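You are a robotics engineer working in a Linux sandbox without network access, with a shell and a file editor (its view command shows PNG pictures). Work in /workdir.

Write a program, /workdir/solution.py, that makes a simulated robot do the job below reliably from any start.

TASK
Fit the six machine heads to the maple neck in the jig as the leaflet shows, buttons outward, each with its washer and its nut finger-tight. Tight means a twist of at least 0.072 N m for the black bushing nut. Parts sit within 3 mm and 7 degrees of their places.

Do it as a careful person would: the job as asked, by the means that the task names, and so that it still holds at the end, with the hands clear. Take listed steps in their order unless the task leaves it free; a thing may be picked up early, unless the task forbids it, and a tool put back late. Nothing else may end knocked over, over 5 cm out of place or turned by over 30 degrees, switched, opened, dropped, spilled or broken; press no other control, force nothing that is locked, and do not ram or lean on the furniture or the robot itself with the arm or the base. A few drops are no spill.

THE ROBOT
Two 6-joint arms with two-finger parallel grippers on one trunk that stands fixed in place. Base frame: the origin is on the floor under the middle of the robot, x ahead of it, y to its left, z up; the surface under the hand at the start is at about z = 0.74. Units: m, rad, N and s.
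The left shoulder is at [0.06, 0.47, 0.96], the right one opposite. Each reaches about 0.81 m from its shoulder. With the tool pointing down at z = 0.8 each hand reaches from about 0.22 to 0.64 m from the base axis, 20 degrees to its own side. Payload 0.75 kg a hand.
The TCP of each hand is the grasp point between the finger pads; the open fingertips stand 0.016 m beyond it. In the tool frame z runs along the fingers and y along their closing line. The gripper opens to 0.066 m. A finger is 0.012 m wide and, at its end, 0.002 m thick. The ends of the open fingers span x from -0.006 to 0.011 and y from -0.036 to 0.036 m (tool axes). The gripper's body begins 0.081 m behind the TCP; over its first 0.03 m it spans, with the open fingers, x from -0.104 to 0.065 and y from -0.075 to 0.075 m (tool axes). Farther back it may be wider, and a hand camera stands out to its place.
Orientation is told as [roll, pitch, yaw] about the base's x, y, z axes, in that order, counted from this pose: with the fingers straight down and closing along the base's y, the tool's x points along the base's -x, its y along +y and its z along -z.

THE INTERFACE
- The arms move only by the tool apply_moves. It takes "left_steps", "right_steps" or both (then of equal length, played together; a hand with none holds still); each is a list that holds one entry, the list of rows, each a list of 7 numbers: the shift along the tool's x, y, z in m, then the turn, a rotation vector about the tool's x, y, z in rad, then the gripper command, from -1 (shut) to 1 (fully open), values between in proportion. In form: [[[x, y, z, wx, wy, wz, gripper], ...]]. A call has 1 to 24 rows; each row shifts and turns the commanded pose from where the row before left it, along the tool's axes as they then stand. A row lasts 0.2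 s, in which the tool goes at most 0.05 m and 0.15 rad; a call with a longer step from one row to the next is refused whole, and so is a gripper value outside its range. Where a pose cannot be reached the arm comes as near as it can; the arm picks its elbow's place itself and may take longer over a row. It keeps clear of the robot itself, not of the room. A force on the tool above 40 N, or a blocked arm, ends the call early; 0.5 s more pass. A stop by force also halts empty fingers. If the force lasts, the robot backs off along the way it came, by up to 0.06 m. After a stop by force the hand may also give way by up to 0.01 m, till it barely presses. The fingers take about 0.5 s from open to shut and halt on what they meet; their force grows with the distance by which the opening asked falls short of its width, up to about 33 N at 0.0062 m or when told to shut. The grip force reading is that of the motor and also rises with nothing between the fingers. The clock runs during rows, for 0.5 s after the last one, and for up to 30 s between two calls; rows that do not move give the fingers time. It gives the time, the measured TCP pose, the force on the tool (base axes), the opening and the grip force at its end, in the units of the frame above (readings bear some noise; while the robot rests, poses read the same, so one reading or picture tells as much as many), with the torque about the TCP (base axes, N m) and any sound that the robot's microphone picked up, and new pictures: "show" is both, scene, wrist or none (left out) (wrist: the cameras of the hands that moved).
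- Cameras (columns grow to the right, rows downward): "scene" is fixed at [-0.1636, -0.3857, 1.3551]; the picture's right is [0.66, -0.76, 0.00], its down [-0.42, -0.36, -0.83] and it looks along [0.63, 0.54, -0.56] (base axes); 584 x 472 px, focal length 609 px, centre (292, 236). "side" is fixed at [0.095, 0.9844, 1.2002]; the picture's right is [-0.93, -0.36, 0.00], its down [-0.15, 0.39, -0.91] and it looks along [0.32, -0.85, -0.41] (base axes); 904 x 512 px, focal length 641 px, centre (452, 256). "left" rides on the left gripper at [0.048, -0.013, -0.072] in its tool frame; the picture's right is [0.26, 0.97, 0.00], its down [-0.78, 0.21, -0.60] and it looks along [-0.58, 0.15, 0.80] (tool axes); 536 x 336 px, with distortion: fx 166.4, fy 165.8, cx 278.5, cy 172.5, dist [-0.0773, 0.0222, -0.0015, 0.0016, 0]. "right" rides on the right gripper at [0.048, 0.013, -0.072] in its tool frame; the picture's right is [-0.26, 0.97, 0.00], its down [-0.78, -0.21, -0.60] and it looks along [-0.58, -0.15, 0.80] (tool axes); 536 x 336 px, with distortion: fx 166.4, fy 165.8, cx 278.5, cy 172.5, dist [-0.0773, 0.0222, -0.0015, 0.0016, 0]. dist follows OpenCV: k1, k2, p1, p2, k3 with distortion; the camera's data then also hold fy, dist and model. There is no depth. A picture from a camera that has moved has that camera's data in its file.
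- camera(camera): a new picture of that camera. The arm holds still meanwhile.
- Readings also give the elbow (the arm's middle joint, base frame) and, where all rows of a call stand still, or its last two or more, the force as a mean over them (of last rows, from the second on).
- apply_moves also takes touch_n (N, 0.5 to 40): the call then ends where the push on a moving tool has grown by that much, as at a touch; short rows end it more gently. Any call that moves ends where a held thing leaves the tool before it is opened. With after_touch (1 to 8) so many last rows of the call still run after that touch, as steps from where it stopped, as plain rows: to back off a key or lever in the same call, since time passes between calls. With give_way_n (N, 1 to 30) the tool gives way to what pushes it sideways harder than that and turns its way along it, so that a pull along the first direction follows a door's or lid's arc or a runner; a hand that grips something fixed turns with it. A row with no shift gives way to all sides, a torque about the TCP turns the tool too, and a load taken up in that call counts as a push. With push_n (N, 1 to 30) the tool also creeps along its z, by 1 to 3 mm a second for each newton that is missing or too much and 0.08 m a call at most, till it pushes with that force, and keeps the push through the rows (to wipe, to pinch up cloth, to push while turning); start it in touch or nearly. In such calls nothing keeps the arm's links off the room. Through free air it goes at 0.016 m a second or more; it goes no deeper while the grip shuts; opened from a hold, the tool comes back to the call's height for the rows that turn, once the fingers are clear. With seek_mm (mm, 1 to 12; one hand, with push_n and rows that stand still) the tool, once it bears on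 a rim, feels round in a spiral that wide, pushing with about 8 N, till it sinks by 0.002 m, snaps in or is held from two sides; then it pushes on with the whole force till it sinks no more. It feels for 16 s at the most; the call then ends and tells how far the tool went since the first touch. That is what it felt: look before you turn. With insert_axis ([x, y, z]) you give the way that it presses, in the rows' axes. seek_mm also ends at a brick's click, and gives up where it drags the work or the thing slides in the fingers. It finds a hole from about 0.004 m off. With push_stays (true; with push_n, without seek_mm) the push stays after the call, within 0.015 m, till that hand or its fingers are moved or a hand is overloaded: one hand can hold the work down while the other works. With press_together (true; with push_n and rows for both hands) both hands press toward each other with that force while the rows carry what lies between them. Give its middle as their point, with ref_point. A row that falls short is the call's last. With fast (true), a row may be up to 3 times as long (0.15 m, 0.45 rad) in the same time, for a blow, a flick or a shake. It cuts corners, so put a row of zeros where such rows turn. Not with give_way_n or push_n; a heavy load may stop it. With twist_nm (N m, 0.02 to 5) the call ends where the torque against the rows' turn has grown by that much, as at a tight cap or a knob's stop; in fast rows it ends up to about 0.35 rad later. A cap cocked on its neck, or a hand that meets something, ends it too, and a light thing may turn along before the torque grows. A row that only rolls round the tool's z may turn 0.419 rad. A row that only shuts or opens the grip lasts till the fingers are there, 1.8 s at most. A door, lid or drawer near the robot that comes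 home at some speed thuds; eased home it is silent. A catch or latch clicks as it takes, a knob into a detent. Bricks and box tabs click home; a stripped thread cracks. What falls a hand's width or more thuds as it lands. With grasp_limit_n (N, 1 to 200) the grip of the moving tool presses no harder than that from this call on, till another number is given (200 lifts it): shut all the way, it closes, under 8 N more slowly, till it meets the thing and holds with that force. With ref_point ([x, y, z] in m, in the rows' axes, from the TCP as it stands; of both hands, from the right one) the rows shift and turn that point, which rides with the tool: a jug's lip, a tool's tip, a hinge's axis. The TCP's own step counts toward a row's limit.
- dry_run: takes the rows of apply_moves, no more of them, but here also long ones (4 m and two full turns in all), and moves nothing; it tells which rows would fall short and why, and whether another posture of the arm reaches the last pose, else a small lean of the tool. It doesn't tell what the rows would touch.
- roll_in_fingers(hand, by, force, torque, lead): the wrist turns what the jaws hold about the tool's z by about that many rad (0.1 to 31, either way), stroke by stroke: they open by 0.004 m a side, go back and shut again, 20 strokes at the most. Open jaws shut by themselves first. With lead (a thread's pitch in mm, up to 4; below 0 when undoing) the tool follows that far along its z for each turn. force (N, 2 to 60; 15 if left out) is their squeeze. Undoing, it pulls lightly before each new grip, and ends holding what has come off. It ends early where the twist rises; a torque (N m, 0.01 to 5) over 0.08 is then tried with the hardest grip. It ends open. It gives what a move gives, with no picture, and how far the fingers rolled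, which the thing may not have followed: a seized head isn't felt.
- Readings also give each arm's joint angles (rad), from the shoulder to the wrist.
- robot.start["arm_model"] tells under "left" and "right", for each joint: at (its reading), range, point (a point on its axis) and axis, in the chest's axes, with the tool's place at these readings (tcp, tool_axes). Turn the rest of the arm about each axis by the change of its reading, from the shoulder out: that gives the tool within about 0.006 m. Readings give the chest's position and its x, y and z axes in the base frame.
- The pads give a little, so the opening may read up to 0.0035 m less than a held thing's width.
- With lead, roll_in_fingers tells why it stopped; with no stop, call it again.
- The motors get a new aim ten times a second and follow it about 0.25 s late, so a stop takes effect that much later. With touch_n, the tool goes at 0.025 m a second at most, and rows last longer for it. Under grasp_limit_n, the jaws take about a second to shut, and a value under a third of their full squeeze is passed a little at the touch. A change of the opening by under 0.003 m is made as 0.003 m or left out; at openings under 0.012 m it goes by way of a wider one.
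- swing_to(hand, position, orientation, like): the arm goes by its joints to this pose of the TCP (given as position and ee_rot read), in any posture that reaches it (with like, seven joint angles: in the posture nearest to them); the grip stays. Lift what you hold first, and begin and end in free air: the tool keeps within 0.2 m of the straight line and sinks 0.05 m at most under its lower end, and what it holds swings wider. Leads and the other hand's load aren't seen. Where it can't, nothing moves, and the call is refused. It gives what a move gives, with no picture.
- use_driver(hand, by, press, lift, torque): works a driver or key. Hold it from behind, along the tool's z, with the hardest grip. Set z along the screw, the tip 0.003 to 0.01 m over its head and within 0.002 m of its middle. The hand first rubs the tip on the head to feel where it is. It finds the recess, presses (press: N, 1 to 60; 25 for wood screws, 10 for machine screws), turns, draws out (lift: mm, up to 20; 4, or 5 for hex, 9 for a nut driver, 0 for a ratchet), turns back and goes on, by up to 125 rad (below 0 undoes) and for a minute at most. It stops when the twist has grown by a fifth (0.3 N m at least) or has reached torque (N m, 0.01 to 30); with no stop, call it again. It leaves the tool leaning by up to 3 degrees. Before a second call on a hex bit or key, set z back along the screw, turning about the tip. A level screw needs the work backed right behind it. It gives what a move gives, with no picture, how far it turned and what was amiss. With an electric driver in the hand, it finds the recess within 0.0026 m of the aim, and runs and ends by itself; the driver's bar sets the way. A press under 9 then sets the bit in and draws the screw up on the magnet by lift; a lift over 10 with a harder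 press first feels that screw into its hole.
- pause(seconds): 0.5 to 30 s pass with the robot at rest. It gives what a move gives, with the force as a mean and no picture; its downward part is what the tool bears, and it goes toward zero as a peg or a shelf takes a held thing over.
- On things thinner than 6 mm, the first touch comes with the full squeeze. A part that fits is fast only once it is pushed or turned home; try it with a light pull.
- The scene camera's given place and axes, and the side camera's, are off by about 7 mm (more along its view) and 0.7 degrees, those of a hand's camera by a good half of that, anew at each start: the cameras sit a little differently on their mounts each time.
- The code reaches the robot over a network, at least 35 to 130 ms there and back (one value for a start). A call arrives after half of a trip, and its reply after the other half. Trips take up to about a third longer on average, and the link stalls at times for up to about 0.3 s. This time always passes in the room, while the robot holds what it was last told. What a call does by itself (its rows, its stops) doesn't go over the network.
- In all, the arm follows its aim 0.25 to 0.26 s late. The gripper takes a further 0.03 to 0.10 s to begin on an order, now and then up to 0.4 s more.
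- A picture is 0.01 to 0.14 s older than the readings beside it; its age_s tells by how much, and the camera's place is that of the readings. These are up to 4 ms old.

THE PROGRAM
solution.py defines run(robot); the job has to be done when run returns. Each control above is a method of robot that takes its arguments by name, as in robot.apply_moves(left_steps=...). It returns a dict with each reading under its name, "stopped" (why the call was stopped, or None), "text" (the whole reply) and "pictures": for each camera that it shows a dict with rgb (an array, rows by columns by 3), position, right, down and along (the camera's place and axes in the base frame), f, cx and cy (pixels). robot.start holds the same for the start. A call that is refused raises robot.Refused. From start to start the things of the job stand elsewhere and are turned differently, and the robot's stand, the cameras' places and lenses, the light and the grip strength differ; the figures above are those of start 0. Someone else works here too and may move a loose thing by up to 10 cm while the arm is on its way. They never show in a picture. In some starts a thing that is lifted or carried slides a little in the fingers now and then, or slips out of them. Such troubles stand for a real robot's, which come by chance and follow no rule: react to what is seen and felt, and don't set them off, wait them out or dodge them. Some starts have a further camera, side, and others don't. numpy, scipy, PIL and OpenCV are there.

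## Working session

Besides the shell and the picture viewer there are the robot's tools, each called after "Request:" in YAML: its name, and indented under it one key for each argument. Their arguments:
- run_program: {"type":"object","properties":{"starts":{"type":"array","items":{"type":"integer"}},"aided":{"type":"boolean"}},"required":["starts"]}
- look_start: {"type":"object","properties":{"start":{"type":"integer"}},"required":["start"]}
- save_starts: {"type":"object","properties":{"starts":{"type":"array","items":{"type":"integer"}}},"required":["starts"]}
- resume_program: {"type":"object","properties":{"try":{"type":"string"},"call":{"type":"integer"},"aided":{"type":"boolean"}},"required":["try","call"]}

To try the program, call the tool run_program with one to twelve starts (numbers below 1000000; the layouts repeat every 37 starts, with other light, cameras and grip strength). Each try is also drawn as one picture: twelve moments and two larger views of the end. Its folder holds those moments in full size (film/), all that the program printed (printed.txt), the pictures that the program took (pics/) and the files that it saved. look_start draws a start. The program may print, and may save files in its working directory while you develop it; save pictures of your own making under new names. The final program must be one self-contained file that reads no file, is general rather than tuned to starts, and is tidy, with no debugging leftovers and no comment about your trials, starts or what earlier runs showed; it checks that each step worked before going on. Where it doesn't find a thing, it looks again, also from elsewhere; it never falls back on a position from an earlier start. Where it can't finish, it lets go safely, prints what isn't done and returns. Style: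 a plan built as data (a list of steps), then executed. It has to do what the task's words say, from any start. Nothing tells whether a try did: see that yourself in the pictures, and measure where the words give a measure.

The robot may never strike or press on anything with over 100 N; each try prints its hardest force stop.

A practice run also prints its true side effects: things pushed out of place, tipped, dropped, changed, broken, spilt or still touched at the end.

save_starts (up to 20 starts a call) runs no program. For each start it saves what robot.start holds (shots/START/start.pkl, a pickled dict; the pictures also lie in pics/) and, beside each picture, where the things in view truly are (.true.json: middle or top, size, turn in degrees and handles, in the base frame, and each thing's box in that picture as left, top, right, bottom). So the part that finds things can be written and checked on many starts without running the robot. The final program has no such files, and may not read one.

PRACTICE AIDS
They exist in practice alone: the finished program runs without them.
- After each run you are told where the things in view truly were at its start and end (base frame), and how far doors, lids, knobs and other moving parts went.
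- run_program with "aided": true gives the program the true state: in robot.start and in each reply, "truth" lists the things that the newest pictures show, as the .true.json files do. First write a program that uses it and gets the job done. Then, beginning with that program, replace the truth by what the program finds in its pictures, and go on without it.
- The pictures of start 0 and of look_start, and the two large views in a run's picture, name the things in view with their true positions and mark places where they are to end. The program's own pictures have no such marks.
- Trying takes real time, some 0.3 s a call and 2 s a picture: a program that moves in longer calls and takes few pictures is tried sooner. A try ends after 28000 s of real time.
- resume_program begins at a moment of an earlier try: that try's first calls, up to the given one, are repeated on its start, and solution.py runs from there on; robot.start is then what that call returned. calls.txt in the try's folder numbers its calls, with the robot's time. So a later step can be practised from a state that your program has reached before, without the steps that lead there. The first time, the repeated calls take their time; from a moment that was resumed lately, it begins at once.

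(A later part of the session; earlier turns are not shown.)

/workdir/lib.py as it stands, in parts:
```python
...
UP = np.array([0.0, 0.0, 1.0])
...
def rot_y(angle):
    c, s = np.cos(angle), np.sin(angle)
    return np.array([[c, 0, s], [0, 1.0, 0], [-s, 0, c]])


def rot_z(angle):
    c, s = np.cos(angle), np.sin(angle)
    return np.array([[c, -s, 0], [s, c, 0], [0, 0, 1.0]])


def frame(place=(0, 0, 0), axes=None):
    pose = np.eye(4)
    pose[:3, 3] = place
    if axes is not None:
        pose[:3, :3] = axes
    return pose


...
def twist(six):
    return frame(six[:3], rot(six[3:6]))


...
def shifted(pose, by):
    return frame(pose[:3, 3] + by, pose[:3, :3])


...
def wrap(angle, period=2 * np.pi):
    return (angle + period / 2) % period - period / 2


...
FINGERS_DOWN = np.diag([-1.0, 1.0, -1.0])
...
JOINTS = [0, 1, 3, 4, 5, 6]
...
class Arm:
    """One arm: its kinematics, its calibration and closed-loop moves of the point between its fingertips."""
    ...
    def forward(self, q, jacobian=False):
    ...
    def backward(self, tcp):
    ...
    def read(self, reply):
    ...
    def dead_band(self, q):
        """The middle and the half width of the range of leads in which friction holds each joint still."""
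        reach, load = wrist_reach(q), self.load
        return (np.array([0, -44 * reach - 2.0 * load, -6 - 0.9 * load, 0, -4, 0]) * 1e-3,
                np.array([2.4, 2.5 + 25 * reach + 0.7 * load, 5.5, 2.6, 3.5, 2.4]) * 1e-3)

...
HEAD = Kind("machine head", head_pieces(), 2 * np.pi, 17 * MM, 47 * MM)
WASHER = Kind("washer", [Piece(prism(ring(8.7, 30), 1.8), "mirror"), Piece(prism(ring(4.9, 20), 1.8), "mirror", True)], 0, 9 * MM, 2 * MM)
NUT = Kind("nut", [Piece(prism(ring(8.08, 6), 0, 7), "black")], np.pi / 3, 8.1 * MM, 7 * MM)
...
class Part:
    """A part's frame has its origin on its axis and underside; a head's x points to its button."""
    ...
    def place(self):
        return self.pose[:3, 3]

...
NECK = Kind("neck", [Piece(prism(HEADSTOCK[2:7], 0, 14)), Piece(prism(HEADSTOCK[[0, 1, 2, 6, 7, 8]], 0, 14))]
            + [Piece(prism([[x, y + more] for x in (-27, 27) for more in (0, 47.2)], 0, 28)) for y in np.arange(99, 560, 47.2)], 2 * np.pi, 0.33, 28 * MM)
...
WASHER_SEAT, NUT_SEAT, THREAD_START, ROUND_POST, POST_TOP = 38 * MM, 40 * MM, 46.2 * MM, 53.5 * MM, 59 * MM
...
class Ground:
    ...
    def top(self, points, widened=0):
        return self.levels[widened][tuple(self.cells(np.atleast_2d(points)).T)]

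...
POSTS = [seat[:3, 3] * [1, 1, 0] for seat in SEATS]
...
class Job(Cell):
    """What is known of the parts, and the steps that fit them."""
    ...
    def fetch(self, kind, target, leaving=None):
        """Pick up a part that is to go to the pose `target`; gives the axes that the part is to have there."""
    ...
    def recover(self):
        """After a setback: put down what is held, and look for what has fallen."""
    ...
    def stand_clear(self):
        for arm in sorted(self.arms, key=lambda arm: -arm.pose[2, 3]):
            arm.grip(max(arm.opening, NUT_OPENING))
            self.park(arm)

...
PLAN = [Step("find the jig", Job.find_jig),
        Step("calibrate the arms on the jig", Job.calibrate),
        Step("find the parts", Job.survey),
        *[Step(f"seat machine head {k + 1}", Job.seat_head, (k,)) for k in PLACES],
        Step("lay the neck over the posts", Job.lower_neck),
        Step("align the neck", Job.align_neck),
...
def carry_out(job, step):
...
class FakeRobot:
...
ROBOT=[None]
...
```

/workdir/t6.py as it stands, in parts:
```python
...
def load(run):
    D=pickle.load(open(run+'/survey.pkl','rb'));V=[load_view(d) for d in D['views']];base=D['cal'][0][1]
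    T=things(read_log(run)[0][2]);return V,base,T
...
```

```bash
cd /workdir && cat > names.py <<'EOF'
import ast,builtins,sys,symtable
src=open(sys.argv[1]).read();top=symtable.symtable(src,'s','exec')
defined={s.get_name() for s in top.get_symbols() if s.is_assigned() or s.is_imported() or s.is_namespace()}|set(dir(builtins));used=set()
def walk(t):
    for s in t.get_symbols():
        if s.is_global() and s.is_referenced():
            used.add(s.get_name())
            if s.get_name() not in defined:print('undefined',s.get_name(),'in',t.get_name())
        elif t.get_type()=='function' and s.is_local() and not s.is_referenced() and s.get_name() not in('_','self','.0') and not any(s.get_name() in [x.get_name() for x in c.get_symbols()] for c in t.get_children()):print('unused local',s.get_name(),t.get_name())
    for c in t.get_children():walk(c)
walk(top);print('unused:',sorted(defined-used-set(dir(builtins))))
tree=ast.parse(src);attrs={n.attr for n in ast.walk(tree) if isinstance(n,ast.Attribute)}
print('unused methods:',[f.name for c in tree.body if isinstance(c,ast.ClassDef) for f in c.body if isinstance(f,ast.FunctionDef) and f.name not in attrs])
EOF
cat src/*.py > /tmp/all.py; python3 names.py /tmp/all.py
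cat > fake.py <<'EOF'
"""control-flow smoke test with an ideal robot and ideal perception"""
import lib
from lib import *
from scipy.spatial.transform import Rotation
S=pickle.load(open('shots/0/start.pkl','rb'))
class Fake:
    class Refused(Exception):pass
    def __init__(s):
        s.start=S;s.arms={k:Arm(FakeRobot(S),k) for k in('left','right')};s.cmd={k:a.forward(a.q+a.lead) for k,a in s.arms.items()};s.last=dict(S);s.t=0;s.n=0;s.pics=0;s.want=.013
    def apply_moves(s,show=None,grasp_limit_n=None,**kw):
        r=dict(s.last);r['stopped']=None;r['pictures']={};s.n+=1
        for k,a in s.arms.items():
            rows=kw.get(k+'_steps')
            if rows:
                assert 1<=len(rows[0])<=24
                for row in rows[0]:
                    assert np.linalg.norm(row[:3])<=.05 and np.linalg.norm(row[3:6])<=.15 and -1<=row[6]<=1,row
                    s.cmd[k]=s.cmd[k]@twist(np.array(row[:6]))
                s.t+=.2*len(rows[0])+.6
                aim=a.backward(s.cmd[k]);aim=a.q+wrap(aim-a.q);J=s.job.arms[k=='right'];d,f=J.dead_band(a.q);a.q=np.clip(a.q,aim-d-f,aim-d+f);T=a.forward(a.q)
                r[k+'_position']=T[:3,3].tolist();r[k+'_ee_rot']=Rotation.from_matrix(T[:3,:3]@FINGERS_DOWN).as_euler('xyz').tolist()
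                q=np.zeros(7);q[JOINTS]=a.q;r[k+'_joint angles']=q.tolist();w=(row[6]+1)/2*.066
                r[k+'_gripper_width']=w if w>0 else s.width()
                if show:r['pictures'][k]=S['pictures'][k];s.pics+=1
        s.last=r;return r
    def width(s):
        f=sys._getframe()
        while f:
            n=f.f_code.co_name
            if n=='take':s.want=f.f_locals['grip'].width
            if n=='grasp_neck':s.want=.045
            if n=='tighten_nut':
                L=f.f_locals;return .0132+.001*(L['nut'].place[2]<.0403 and 'end' in L and L['here']>L['start'])
            f=f.f_back
        return s.want
def fake_job(jig,neck,parts):
    R=Fake();lib.ROBOT[0]=R;j=R.job=Job(R)
    for a in j.arms:a.base=frame([-jig[0],-jig[1],-.74])
    st={'neck':neck}
    lib.fit_part=lambda views,part,*a,**k:Part(part.kind,part.pose,1.0,part.floor)
    lib.seek=lambda view,part,*a,**k:(1.,part.pose)
    lib.fit_neck=lambda v,pose,s:Part(NECK,pose,1.)
    lib.spot_neck=lambda *a:(1.,neck if j.neck is None else frame(j.neck.place*[1,1,0],rot_z(j.neck.yaw)))
    lib.find_parts=lambda *a:list(j.loose or parts)
    return R,j
if __name__=='__main__':
    d=pickle.load(open('runs/010_start0/surveyed.pkl','rb'));K={k.name:k for k in(HEAD,WASHER,NUT)}
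    parts=[Part(K[k],p) for k,p in d['loose']]
    W=[p for p in parts if p.kind is WASHER];W[0].pose=frame([-.165,-.05,.008]);W[0].floor=.008;W[1].pose=frame([-.156,.05,.005],rot_y(.6))
    R,j=fake_job((.463,-.045),frame([.128,-.014,0]),parts)
    for s in PLAN[2:]:
        print('==',s.what,R.n,round(R.t),R.pics,round(time.process_time()))
        if s.what=='fit washer 6':
            j.fetch(NUT,frame(POSTS[0]+NUT_SEAT*UP));j.recover()
        if not carry_out(j,s):print('FAILED');
    j.stand_clear();print('== end',R.n,round(R.t),R.pics)
EOF
timeout 570 python3 fake.py > /tmp/fake.txt 2>&1; egrep -v "^\[[0-9]+\]  " /tmp/fake.txt | cut -c1-150 | tail -120
```

```text
unused local grip rows
unused local side finger_corners
unused local side clear
unused local base misses
unused local errors misses
unused local outline prism
unused local radius ring
unused local x0 rounded
unused local x1 rounded
unused local half rounded
unused local cover outlines
unused local pose misses
unused local flat around
unused local xs find_parts
unused local ys find_parts
unused local radius circles
unused local hidden_by neck_outlines
unused local y0 slab
unused local y1 slab
unused local top slab
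undefined self in top
undefined points in top
undefined widened in top
unused local costs stroke_costs
undefined log in best_hold
unused local without ground
unused local shift survey
unused local swing survey
undefined log in survey
undefined dump_views in survey
undefined mm in survey
undefined log in look_round
undefined mm in look_round
unused local target plan_carry
unused local there plan_carry
undefined log in plan_carry
undefined mm in plan_carry
undefined log in relocate
undefined mm in relocate
undefined tru in relocate
undefined log in touch_down
undefined mm in touch_down
undefined log in take
undefined mm in take
undefined log in inspect
undefined mm in inspect
undefined tru in inspect
unused local arm put_aside
unused local tilt put_aside
undefined log in recover
undefined mm in recover
undefined log in lower_head
unused local radius lower_head
undefined mm in lambda
undefined log in seat_head
undefined tru in seat_head
undefined log in find_neck
undefined mm in find_neck
undefined log in grasp_neck
undefined mm in grasp_neck
undefined log in carry_neck
undefined mm in carry_neck
undefined log in watch_headstock
undefined mm in watch_headstock
undefined tru in watch_headstock
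undefined log in lower_neck
undefined log in align_neck
undefined mm in align_neck
undefined tru in align_neck
unused local kind post_costs
unused local index post_costs
unused local height post_costs
unused local ground post_costs
undefined log in slip_over
undefined mm in slip_over
unused local shaft seen_on_post
unused local spread seen_on_post
undefined log in seen_on_post
undefined mm in seen_on_post
undefined tru in seen_on_post
undefined log in press_washer
undefined mm in press_washer
undefined log in start_nut
unused local costs start_nut
undefined mm in lambda
undefined log in tighten_nut
undefined mm in tighten_nut
unused: ['ANY_WAY', 'run']
unused methods: []
== find the parts 0 0 0 1
[12] neck 1.0 [128.0, -14.0, 0.0, 0.0, 0.0, 0.0] 1.0
[12] survey [0, 0, 0] [('head', [-128.9, 472.9, -0.7], 0.0, ''), ('head', [-133.3, 589.3, 0.9], 0.0, ''), ('head', [-112.4, 524.2, 1.4], 0.0, ''), ('h
== seat machine head 1 12 49 9 1
[12] carry machine head 1.8 right 12 15 139 [-77.0, 98.5, 0.5] [22.0, -42.0, 12.0]
== seat machine head 2 28 78 14 1
[28] carry machine head 1.5 left 24 232 78 [-94.4, 240.9, 0.5] [22.0, 0.0, 12.0]
== seat machine head 3 48 115 19 2
[48] carry machine head 1.0 left 18 120 -169 [-112.4, 524.2, 1.4] [22.0, 42.0, 12.0]
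== seat machine head 4 66 149 24 3
[66] carry machine head 2.0 left 30 52 -105 [-128.9, 472.9, -0.7] [-22.0, -42.0, 12.0]
== seat machine head 5 84 183 29 3
[84] carry machine head 1.0 left 18 150 148 [-133.3, 589.3, 0.9] [-22.0, 0.0, 12.0]
== seat machine head 6 102 218 34 3
[102] carry machine head 0.8 left 12 188 158 [-153.9, 338.9, 1.1] [-22.0, 42.0, 12.0]
== lay the neck over the posts 120 251 39 4
[122] neck 1.0 [128.0, -14.0, 0.0, 0.0, 0.0, 0.0] 1.0
[122] hold 0.14 0.44 0 0
[123] hover [0.0, 0.0, 0.0, 0.0, 0.0, 0.0] 1.0
[127] gripped 45.0 [0.1, 0.0, 0.3]
[137] neck 1.0 [96.5, 121.5, 4.4, 48.2, 5.5, 227.6] 1.0
[137] hold 0.36 0.17 20 0
[139] hover [-0.0, 0.0, 0.0, 0.0, 0.0, 0.0] 1.0
[143] gripped 45.0 [0.1, -0.0, 0.3]
== align the neck 171 335 54 4
[178] aligned? [0.0, 0.0, 24.0, 0.0, 0.0, 0.0] [0.0, 240.0, 24.0] 1.0 None
== fit washer 1 178 358 57 4
[178] carry washer 0.0 right 0 52 -7 [-90.3, -68.0, -0.5] [22.0, -42.0, 38.0]
== fit washer 2 197 389 64 5
[197] carry washer 0.5 right 6 30 15 [-165.0, -50.0, 8.0] [22.0, 0.0, 38.0]
== fit washer 3 229 437 79 6
[229] carry washer 0.7 right 18 68 -22 [-129.8, 143.1, 0.2] [22.0, 42.0, 38.0]
== fit washer 4 259 479 94 7
[259] carry washer 0.9 right 6 0 45 [-148.0, -61.5, -0.4] [-22.0, -42.0, 38.0]
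== fit washer 5 289 523 109 8
[289] carry washer 1.2 right 12 180 -135 [-181.0, 58.2, -0.1] [-22.0, 0.0, 38.0]
== fit washer 6 321 572 124 8
[321] carry nut 2.5 right 0 52 -7 [-132.8, -140.6, -0.6] [22.0, -42.0, 40.0]
[349] carry washer 6.8 left 12 0 -60 [-156.0, 50.0, 5.0] [-125.0, 15.0, 0.0]
[385] carry washer 0.2 right 6 60 -7 [-125.0, 15.1, -0.0] [-22.0, 42.0, 38.0]
== start nut 1 420 729 163 11
[420] carry nut 0.6 right 0 60 30 [-125.1, 74.9, -0.0] [22.0, -42.0, 40.0]
start nut 1: the thread does not take the nut
[465] carry nut 0.6 right 0 60 30 [-125.0, 44.9, -0.0] [22.0, -42.0, 40.0]
start nut 1: the thread does not take the nut
[510] carry nut 0.6 right 0 60 30 [-125.0, 45.0, -0.0] [22.0, -42.0, 40.0]
start nut 1: the thread does not take the nut
[555] carry nut 0.6 right 0 60 30 [-125.0, 45.0, -0.0] [22.0, -42.0, 40.0]
start nut 1: the thread does not take the nut
[600] carry nut 0.6 right 0 60 30 [-125.0, 45.0, -0.0] [22.0, -42.0, 40.0]
start nut 1: the thread does not take the nut
[645] carry nut 0.6 right 0 60 30 [-125.0, 45.0, -0.0] [22.0, -42.0, 40.0]
start nut 1: the thread does not take the nut
FAILED
== tighten nut 1 690 1327 205 19
Traceback (most recent call last):
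  File "/workdir/fake.py", line 55, in <module>
    if not carry_out(j,s):print('FAILED');
           ~~~~~~~~~^^^^^
  File "/workdir/lib.py", line 1839, in carry_out
    if attempt(job, step.what, step.action, *step.arguments):
       ~~~~~~~^^^^^^^^^^^^^^^^^^^^^^^^^^^^^^^^^^^^^^^^^^^^^^
  File "/workdir/lib.py", line 1830, in attempt
    action(job, *arguments)
    ~~~~~~^^^^^^^^^^^^^^^^^
  File "/workdir/lib.py", line 1764, in tighten_nut
    post, nut, step = POSTS[index] + TURNING_HEIGHT * UP, self.fitted[NUT.name, index], HEADINGS[1]
                                                          ~~~~~~~~~~~^^^^^^^^^^^^^^^^^
KeyError: ('nut', 0)
```

```bash
cd /workdir && python3 - <<'EOF'
s=open('fake.py').read()
s=s.replace("                s.t+=.2*len","                f=sys._getframe(4)\n                if f.f_code.co_name=='start_nut' and 'low' in f.f_locals: s.cmd[k]=shifted(s.cmd[k],[0,0,min(0,before-s.cmd[k][2,3])])\n                s.t+=.2*len").replace("                assert 1<=len(rows[0])<=24","                assert 1<=len(rows[0])<=24;before=s.cmd[k][2,3]")
open('fake.py','w').write(s)
EOF
timeout 570 python3 fake.py > /tmp/fake.txt 2>&1; egrep -v "^\[[0-9]+\]  " /tmp/fake.txt | cut -c1-150 | tail -32; grep -A45 "== tighten nut 2" /tmp/fake.txt | tail -22 | cut -c1-170
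```

```text
[1218] survey [-6, -6, 1] [('head', [-128.9, 472.9, 0.0], 1.0, ''), ('head', [-133.3, 589.3, 0.0], 1.0, ''), ('head', [-112.4, 524.2, 0.0], 1.0, ''), 
[1230] survey [-6, -6, 1] [('head', [-128.9, 472.9, 0.0], 1.0, ''), ('head', [-133.3, 589.3, 0.0], 1.0, ''), ('head', [-112.4, 524.2, 0.0], 1.0, ''), 
[1242] survey [-6, -6, 1] [('head', [-128.9, 472.9, 0.0], 1.0, ''), ('head', [-133.3, 589.3, 0.0], 1.0, ''), ('head', [-112.4, 524.2, 0.0], 1.0, ''), 
start nut 6: no nut is found within reach
[1253] survey [-6, -6, 1] [('head', [-128.9, 472.9, 0.0], 1.0, ''), ('head', [-133.3, 589.3, 0.0], 1.0, ''), ('head', [-112.4, 524.2, 0.0], 1.0, ''), 
[1265] survey [-6, -6, 1] [('head', [-128.9, 472.9, 0.0], 1.0, ''), ('head', [-133.3, 589.3, 0.0], 1.0, ''), ('head', [-112.4, 524.2, 0.0], 1.0, ''), 
[1277] survey [-6, -6, 1] [('head', [-128.9, 472.9, 0.0], 1.0, ''), ('head', [-133.3, 589.3, 0.0], 1.0, ''), ('head', [-112.4, 524.2, 0.0], 1.0, ''), 
start nut 6: no nut is found within reach
[1288] survey [-6, -6, 1] [('head', [-128.9, 472.9, 0.0], 1.0, ''), ('head', [-133.3, 589.3, 0.0], 1.0, ''), ('head', [-112.4, 524.2, 0.0], 1.0, ''), 
[1300] survey [-6, -6, 1] [('head', [-128.9, 472.9, 0.0], 1.0, ''), ('head', [-133.3, 589.3, 0.0], 1.0, ''), ('head', [-112.4, 524.2, 0.0], 1.0, ''), 
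[1312] survey [-6, -6, 1] [('head', [-128.9, 472.9, 0.0], 1.0, ''), ('head', [-133.3, 589.3, 0.0], 1.0, ''), ('head', [-112.4, 524.2, 0.0], 1.0, ''), 
start nut 6: no nut is found within reach
[1323] survey [-6, -6, 1] [('head', [-128.9, 472.9, 0.0], 1.0, ''), ('head', [-133.3, 589.3, 0.0], 1.0, ''), ('head', [-112.4, 524.2, 0.0], 1.0, ''), 
[1335] survey [-6, -6, 1] [('head', [-128.9, 472.9, 0.0], 1.0, ''), ('head', [-133.3, 589.3, 0.0], 1.0, ''), ('head', [-112.4, 524.2, 0.0], 1.0, ''), 
[1347] survey [-6, -6, 1] [('head', [-128.9, 472.9, 0.0], 1.0, ''), ('head', [-133.3, 589.3, 0.0], 1.0, ''), ('head', [-112.4, 524.2, 0.0], 1.0, ''), 
start nut 6: no nut is found within reach
FAILED
== tighten nut 6 1347 2866 347 20
Traceback (most recent call last):
  File "/workdir/fake.py", line 57, in <module>
    if not carry_out(j,s):print('FAILED');
           ~~~~~~~~~^^^^^
  File "/workdir/lib.py", line 1839, in carry_out
    if attempt(job, step.what, step.action, *step.arguments):
       ~~~~~~~^^^^^^^^^^^^^^^^^^^^^^^^^^^^^^^^^^^^^^^^^^^^^^
  File "/workdir/lib.py", line 1830, in attempt
    action(job, *arguments)
    ~~~~~~^^^^^^^^^^^^^^^^^
  File "/workdir/lib.py", line 1764, in tighten_nut
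    post, nut, step = POSTS[index] + TURNING_HEIGHT * UP, self.fitted[NUT.name, index], HEADINGS[1]
                                                          ~~~~~~~~~~~^^^^^^^^^^^^^^^^^
KeyError: ('nut', 5)
[693] carry nut 1.7 left 18 7 -22 [-81.2, 151.4, -0.0] [22.0, 42.0, 40.0]
[698]   hover [0.0, 0.0, 0.0] 1.0 1.0 None
[703]   touch [-0.4, 0.5, -5.0] [ 0.  -0.4 -0.2]
[704]   touch [-0.6, 0.7, -8.5] [ 0.  -0.4 -0.2]
[705]   touch [-0.0, -0.0, -11.4] [ 0.  -0.4 -0.2]
[706]   touch [-0.0, -0.0, -14.4] [ 0.  -0.4 -0.2]
[706]   near [1.9, 0.6, -3.0] 1.0
[709]   touch [0.0, 0.0, -4.5] [ 0.  -0.4 -0.2]
[710]   touch [0.0, 0.0, -7.5] [ 0.  -0.4 -0.2]
[711]   touch [0.0, 0.0, -10.5] [ 0.  -0.4 -0.2]
[712]   touch [0.0, 0.0, -13.5] [ 0.  -0.4 -0.2]
[712]   near [1.9, 0.6, -3.0] 1.0
[715]   touch [0.0, 0.0, -4.6] [ 0.  -0.4 -0.2]
[716]   touch [0.0, 0.0, -7.6] [ 0.  -0.4 -0.2]
[717]   touch [0.0, 0.0, -10.7] [ 0.  -0.4 -0.2]
[718]   touch [0.0, 0.0, -13.7] [ 0.  -0.4 -0.2]
[718]   near [1.9, 0.6, -3.0] 1.0
[719]   gripped 13.3 [-2.7, 0.3, -8.7]
[721]   in hand [-0.0, 0.0, 0.0] [-0.  0. -0.] 1.0 13.3 [22.1, 43.3, 73.3] None
[723]   over [-0.1, 0.1, 54.1] [ 0.1 -0.5 -0.3]
[723]   centred [-0.1, 0.1, 54.1] [ 0.1 -0.5 -0.3] 13.3
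[725]   down [-0.1, 0.1, 43.3] [ 0.1 -0.5 -0.3] 13.3
```

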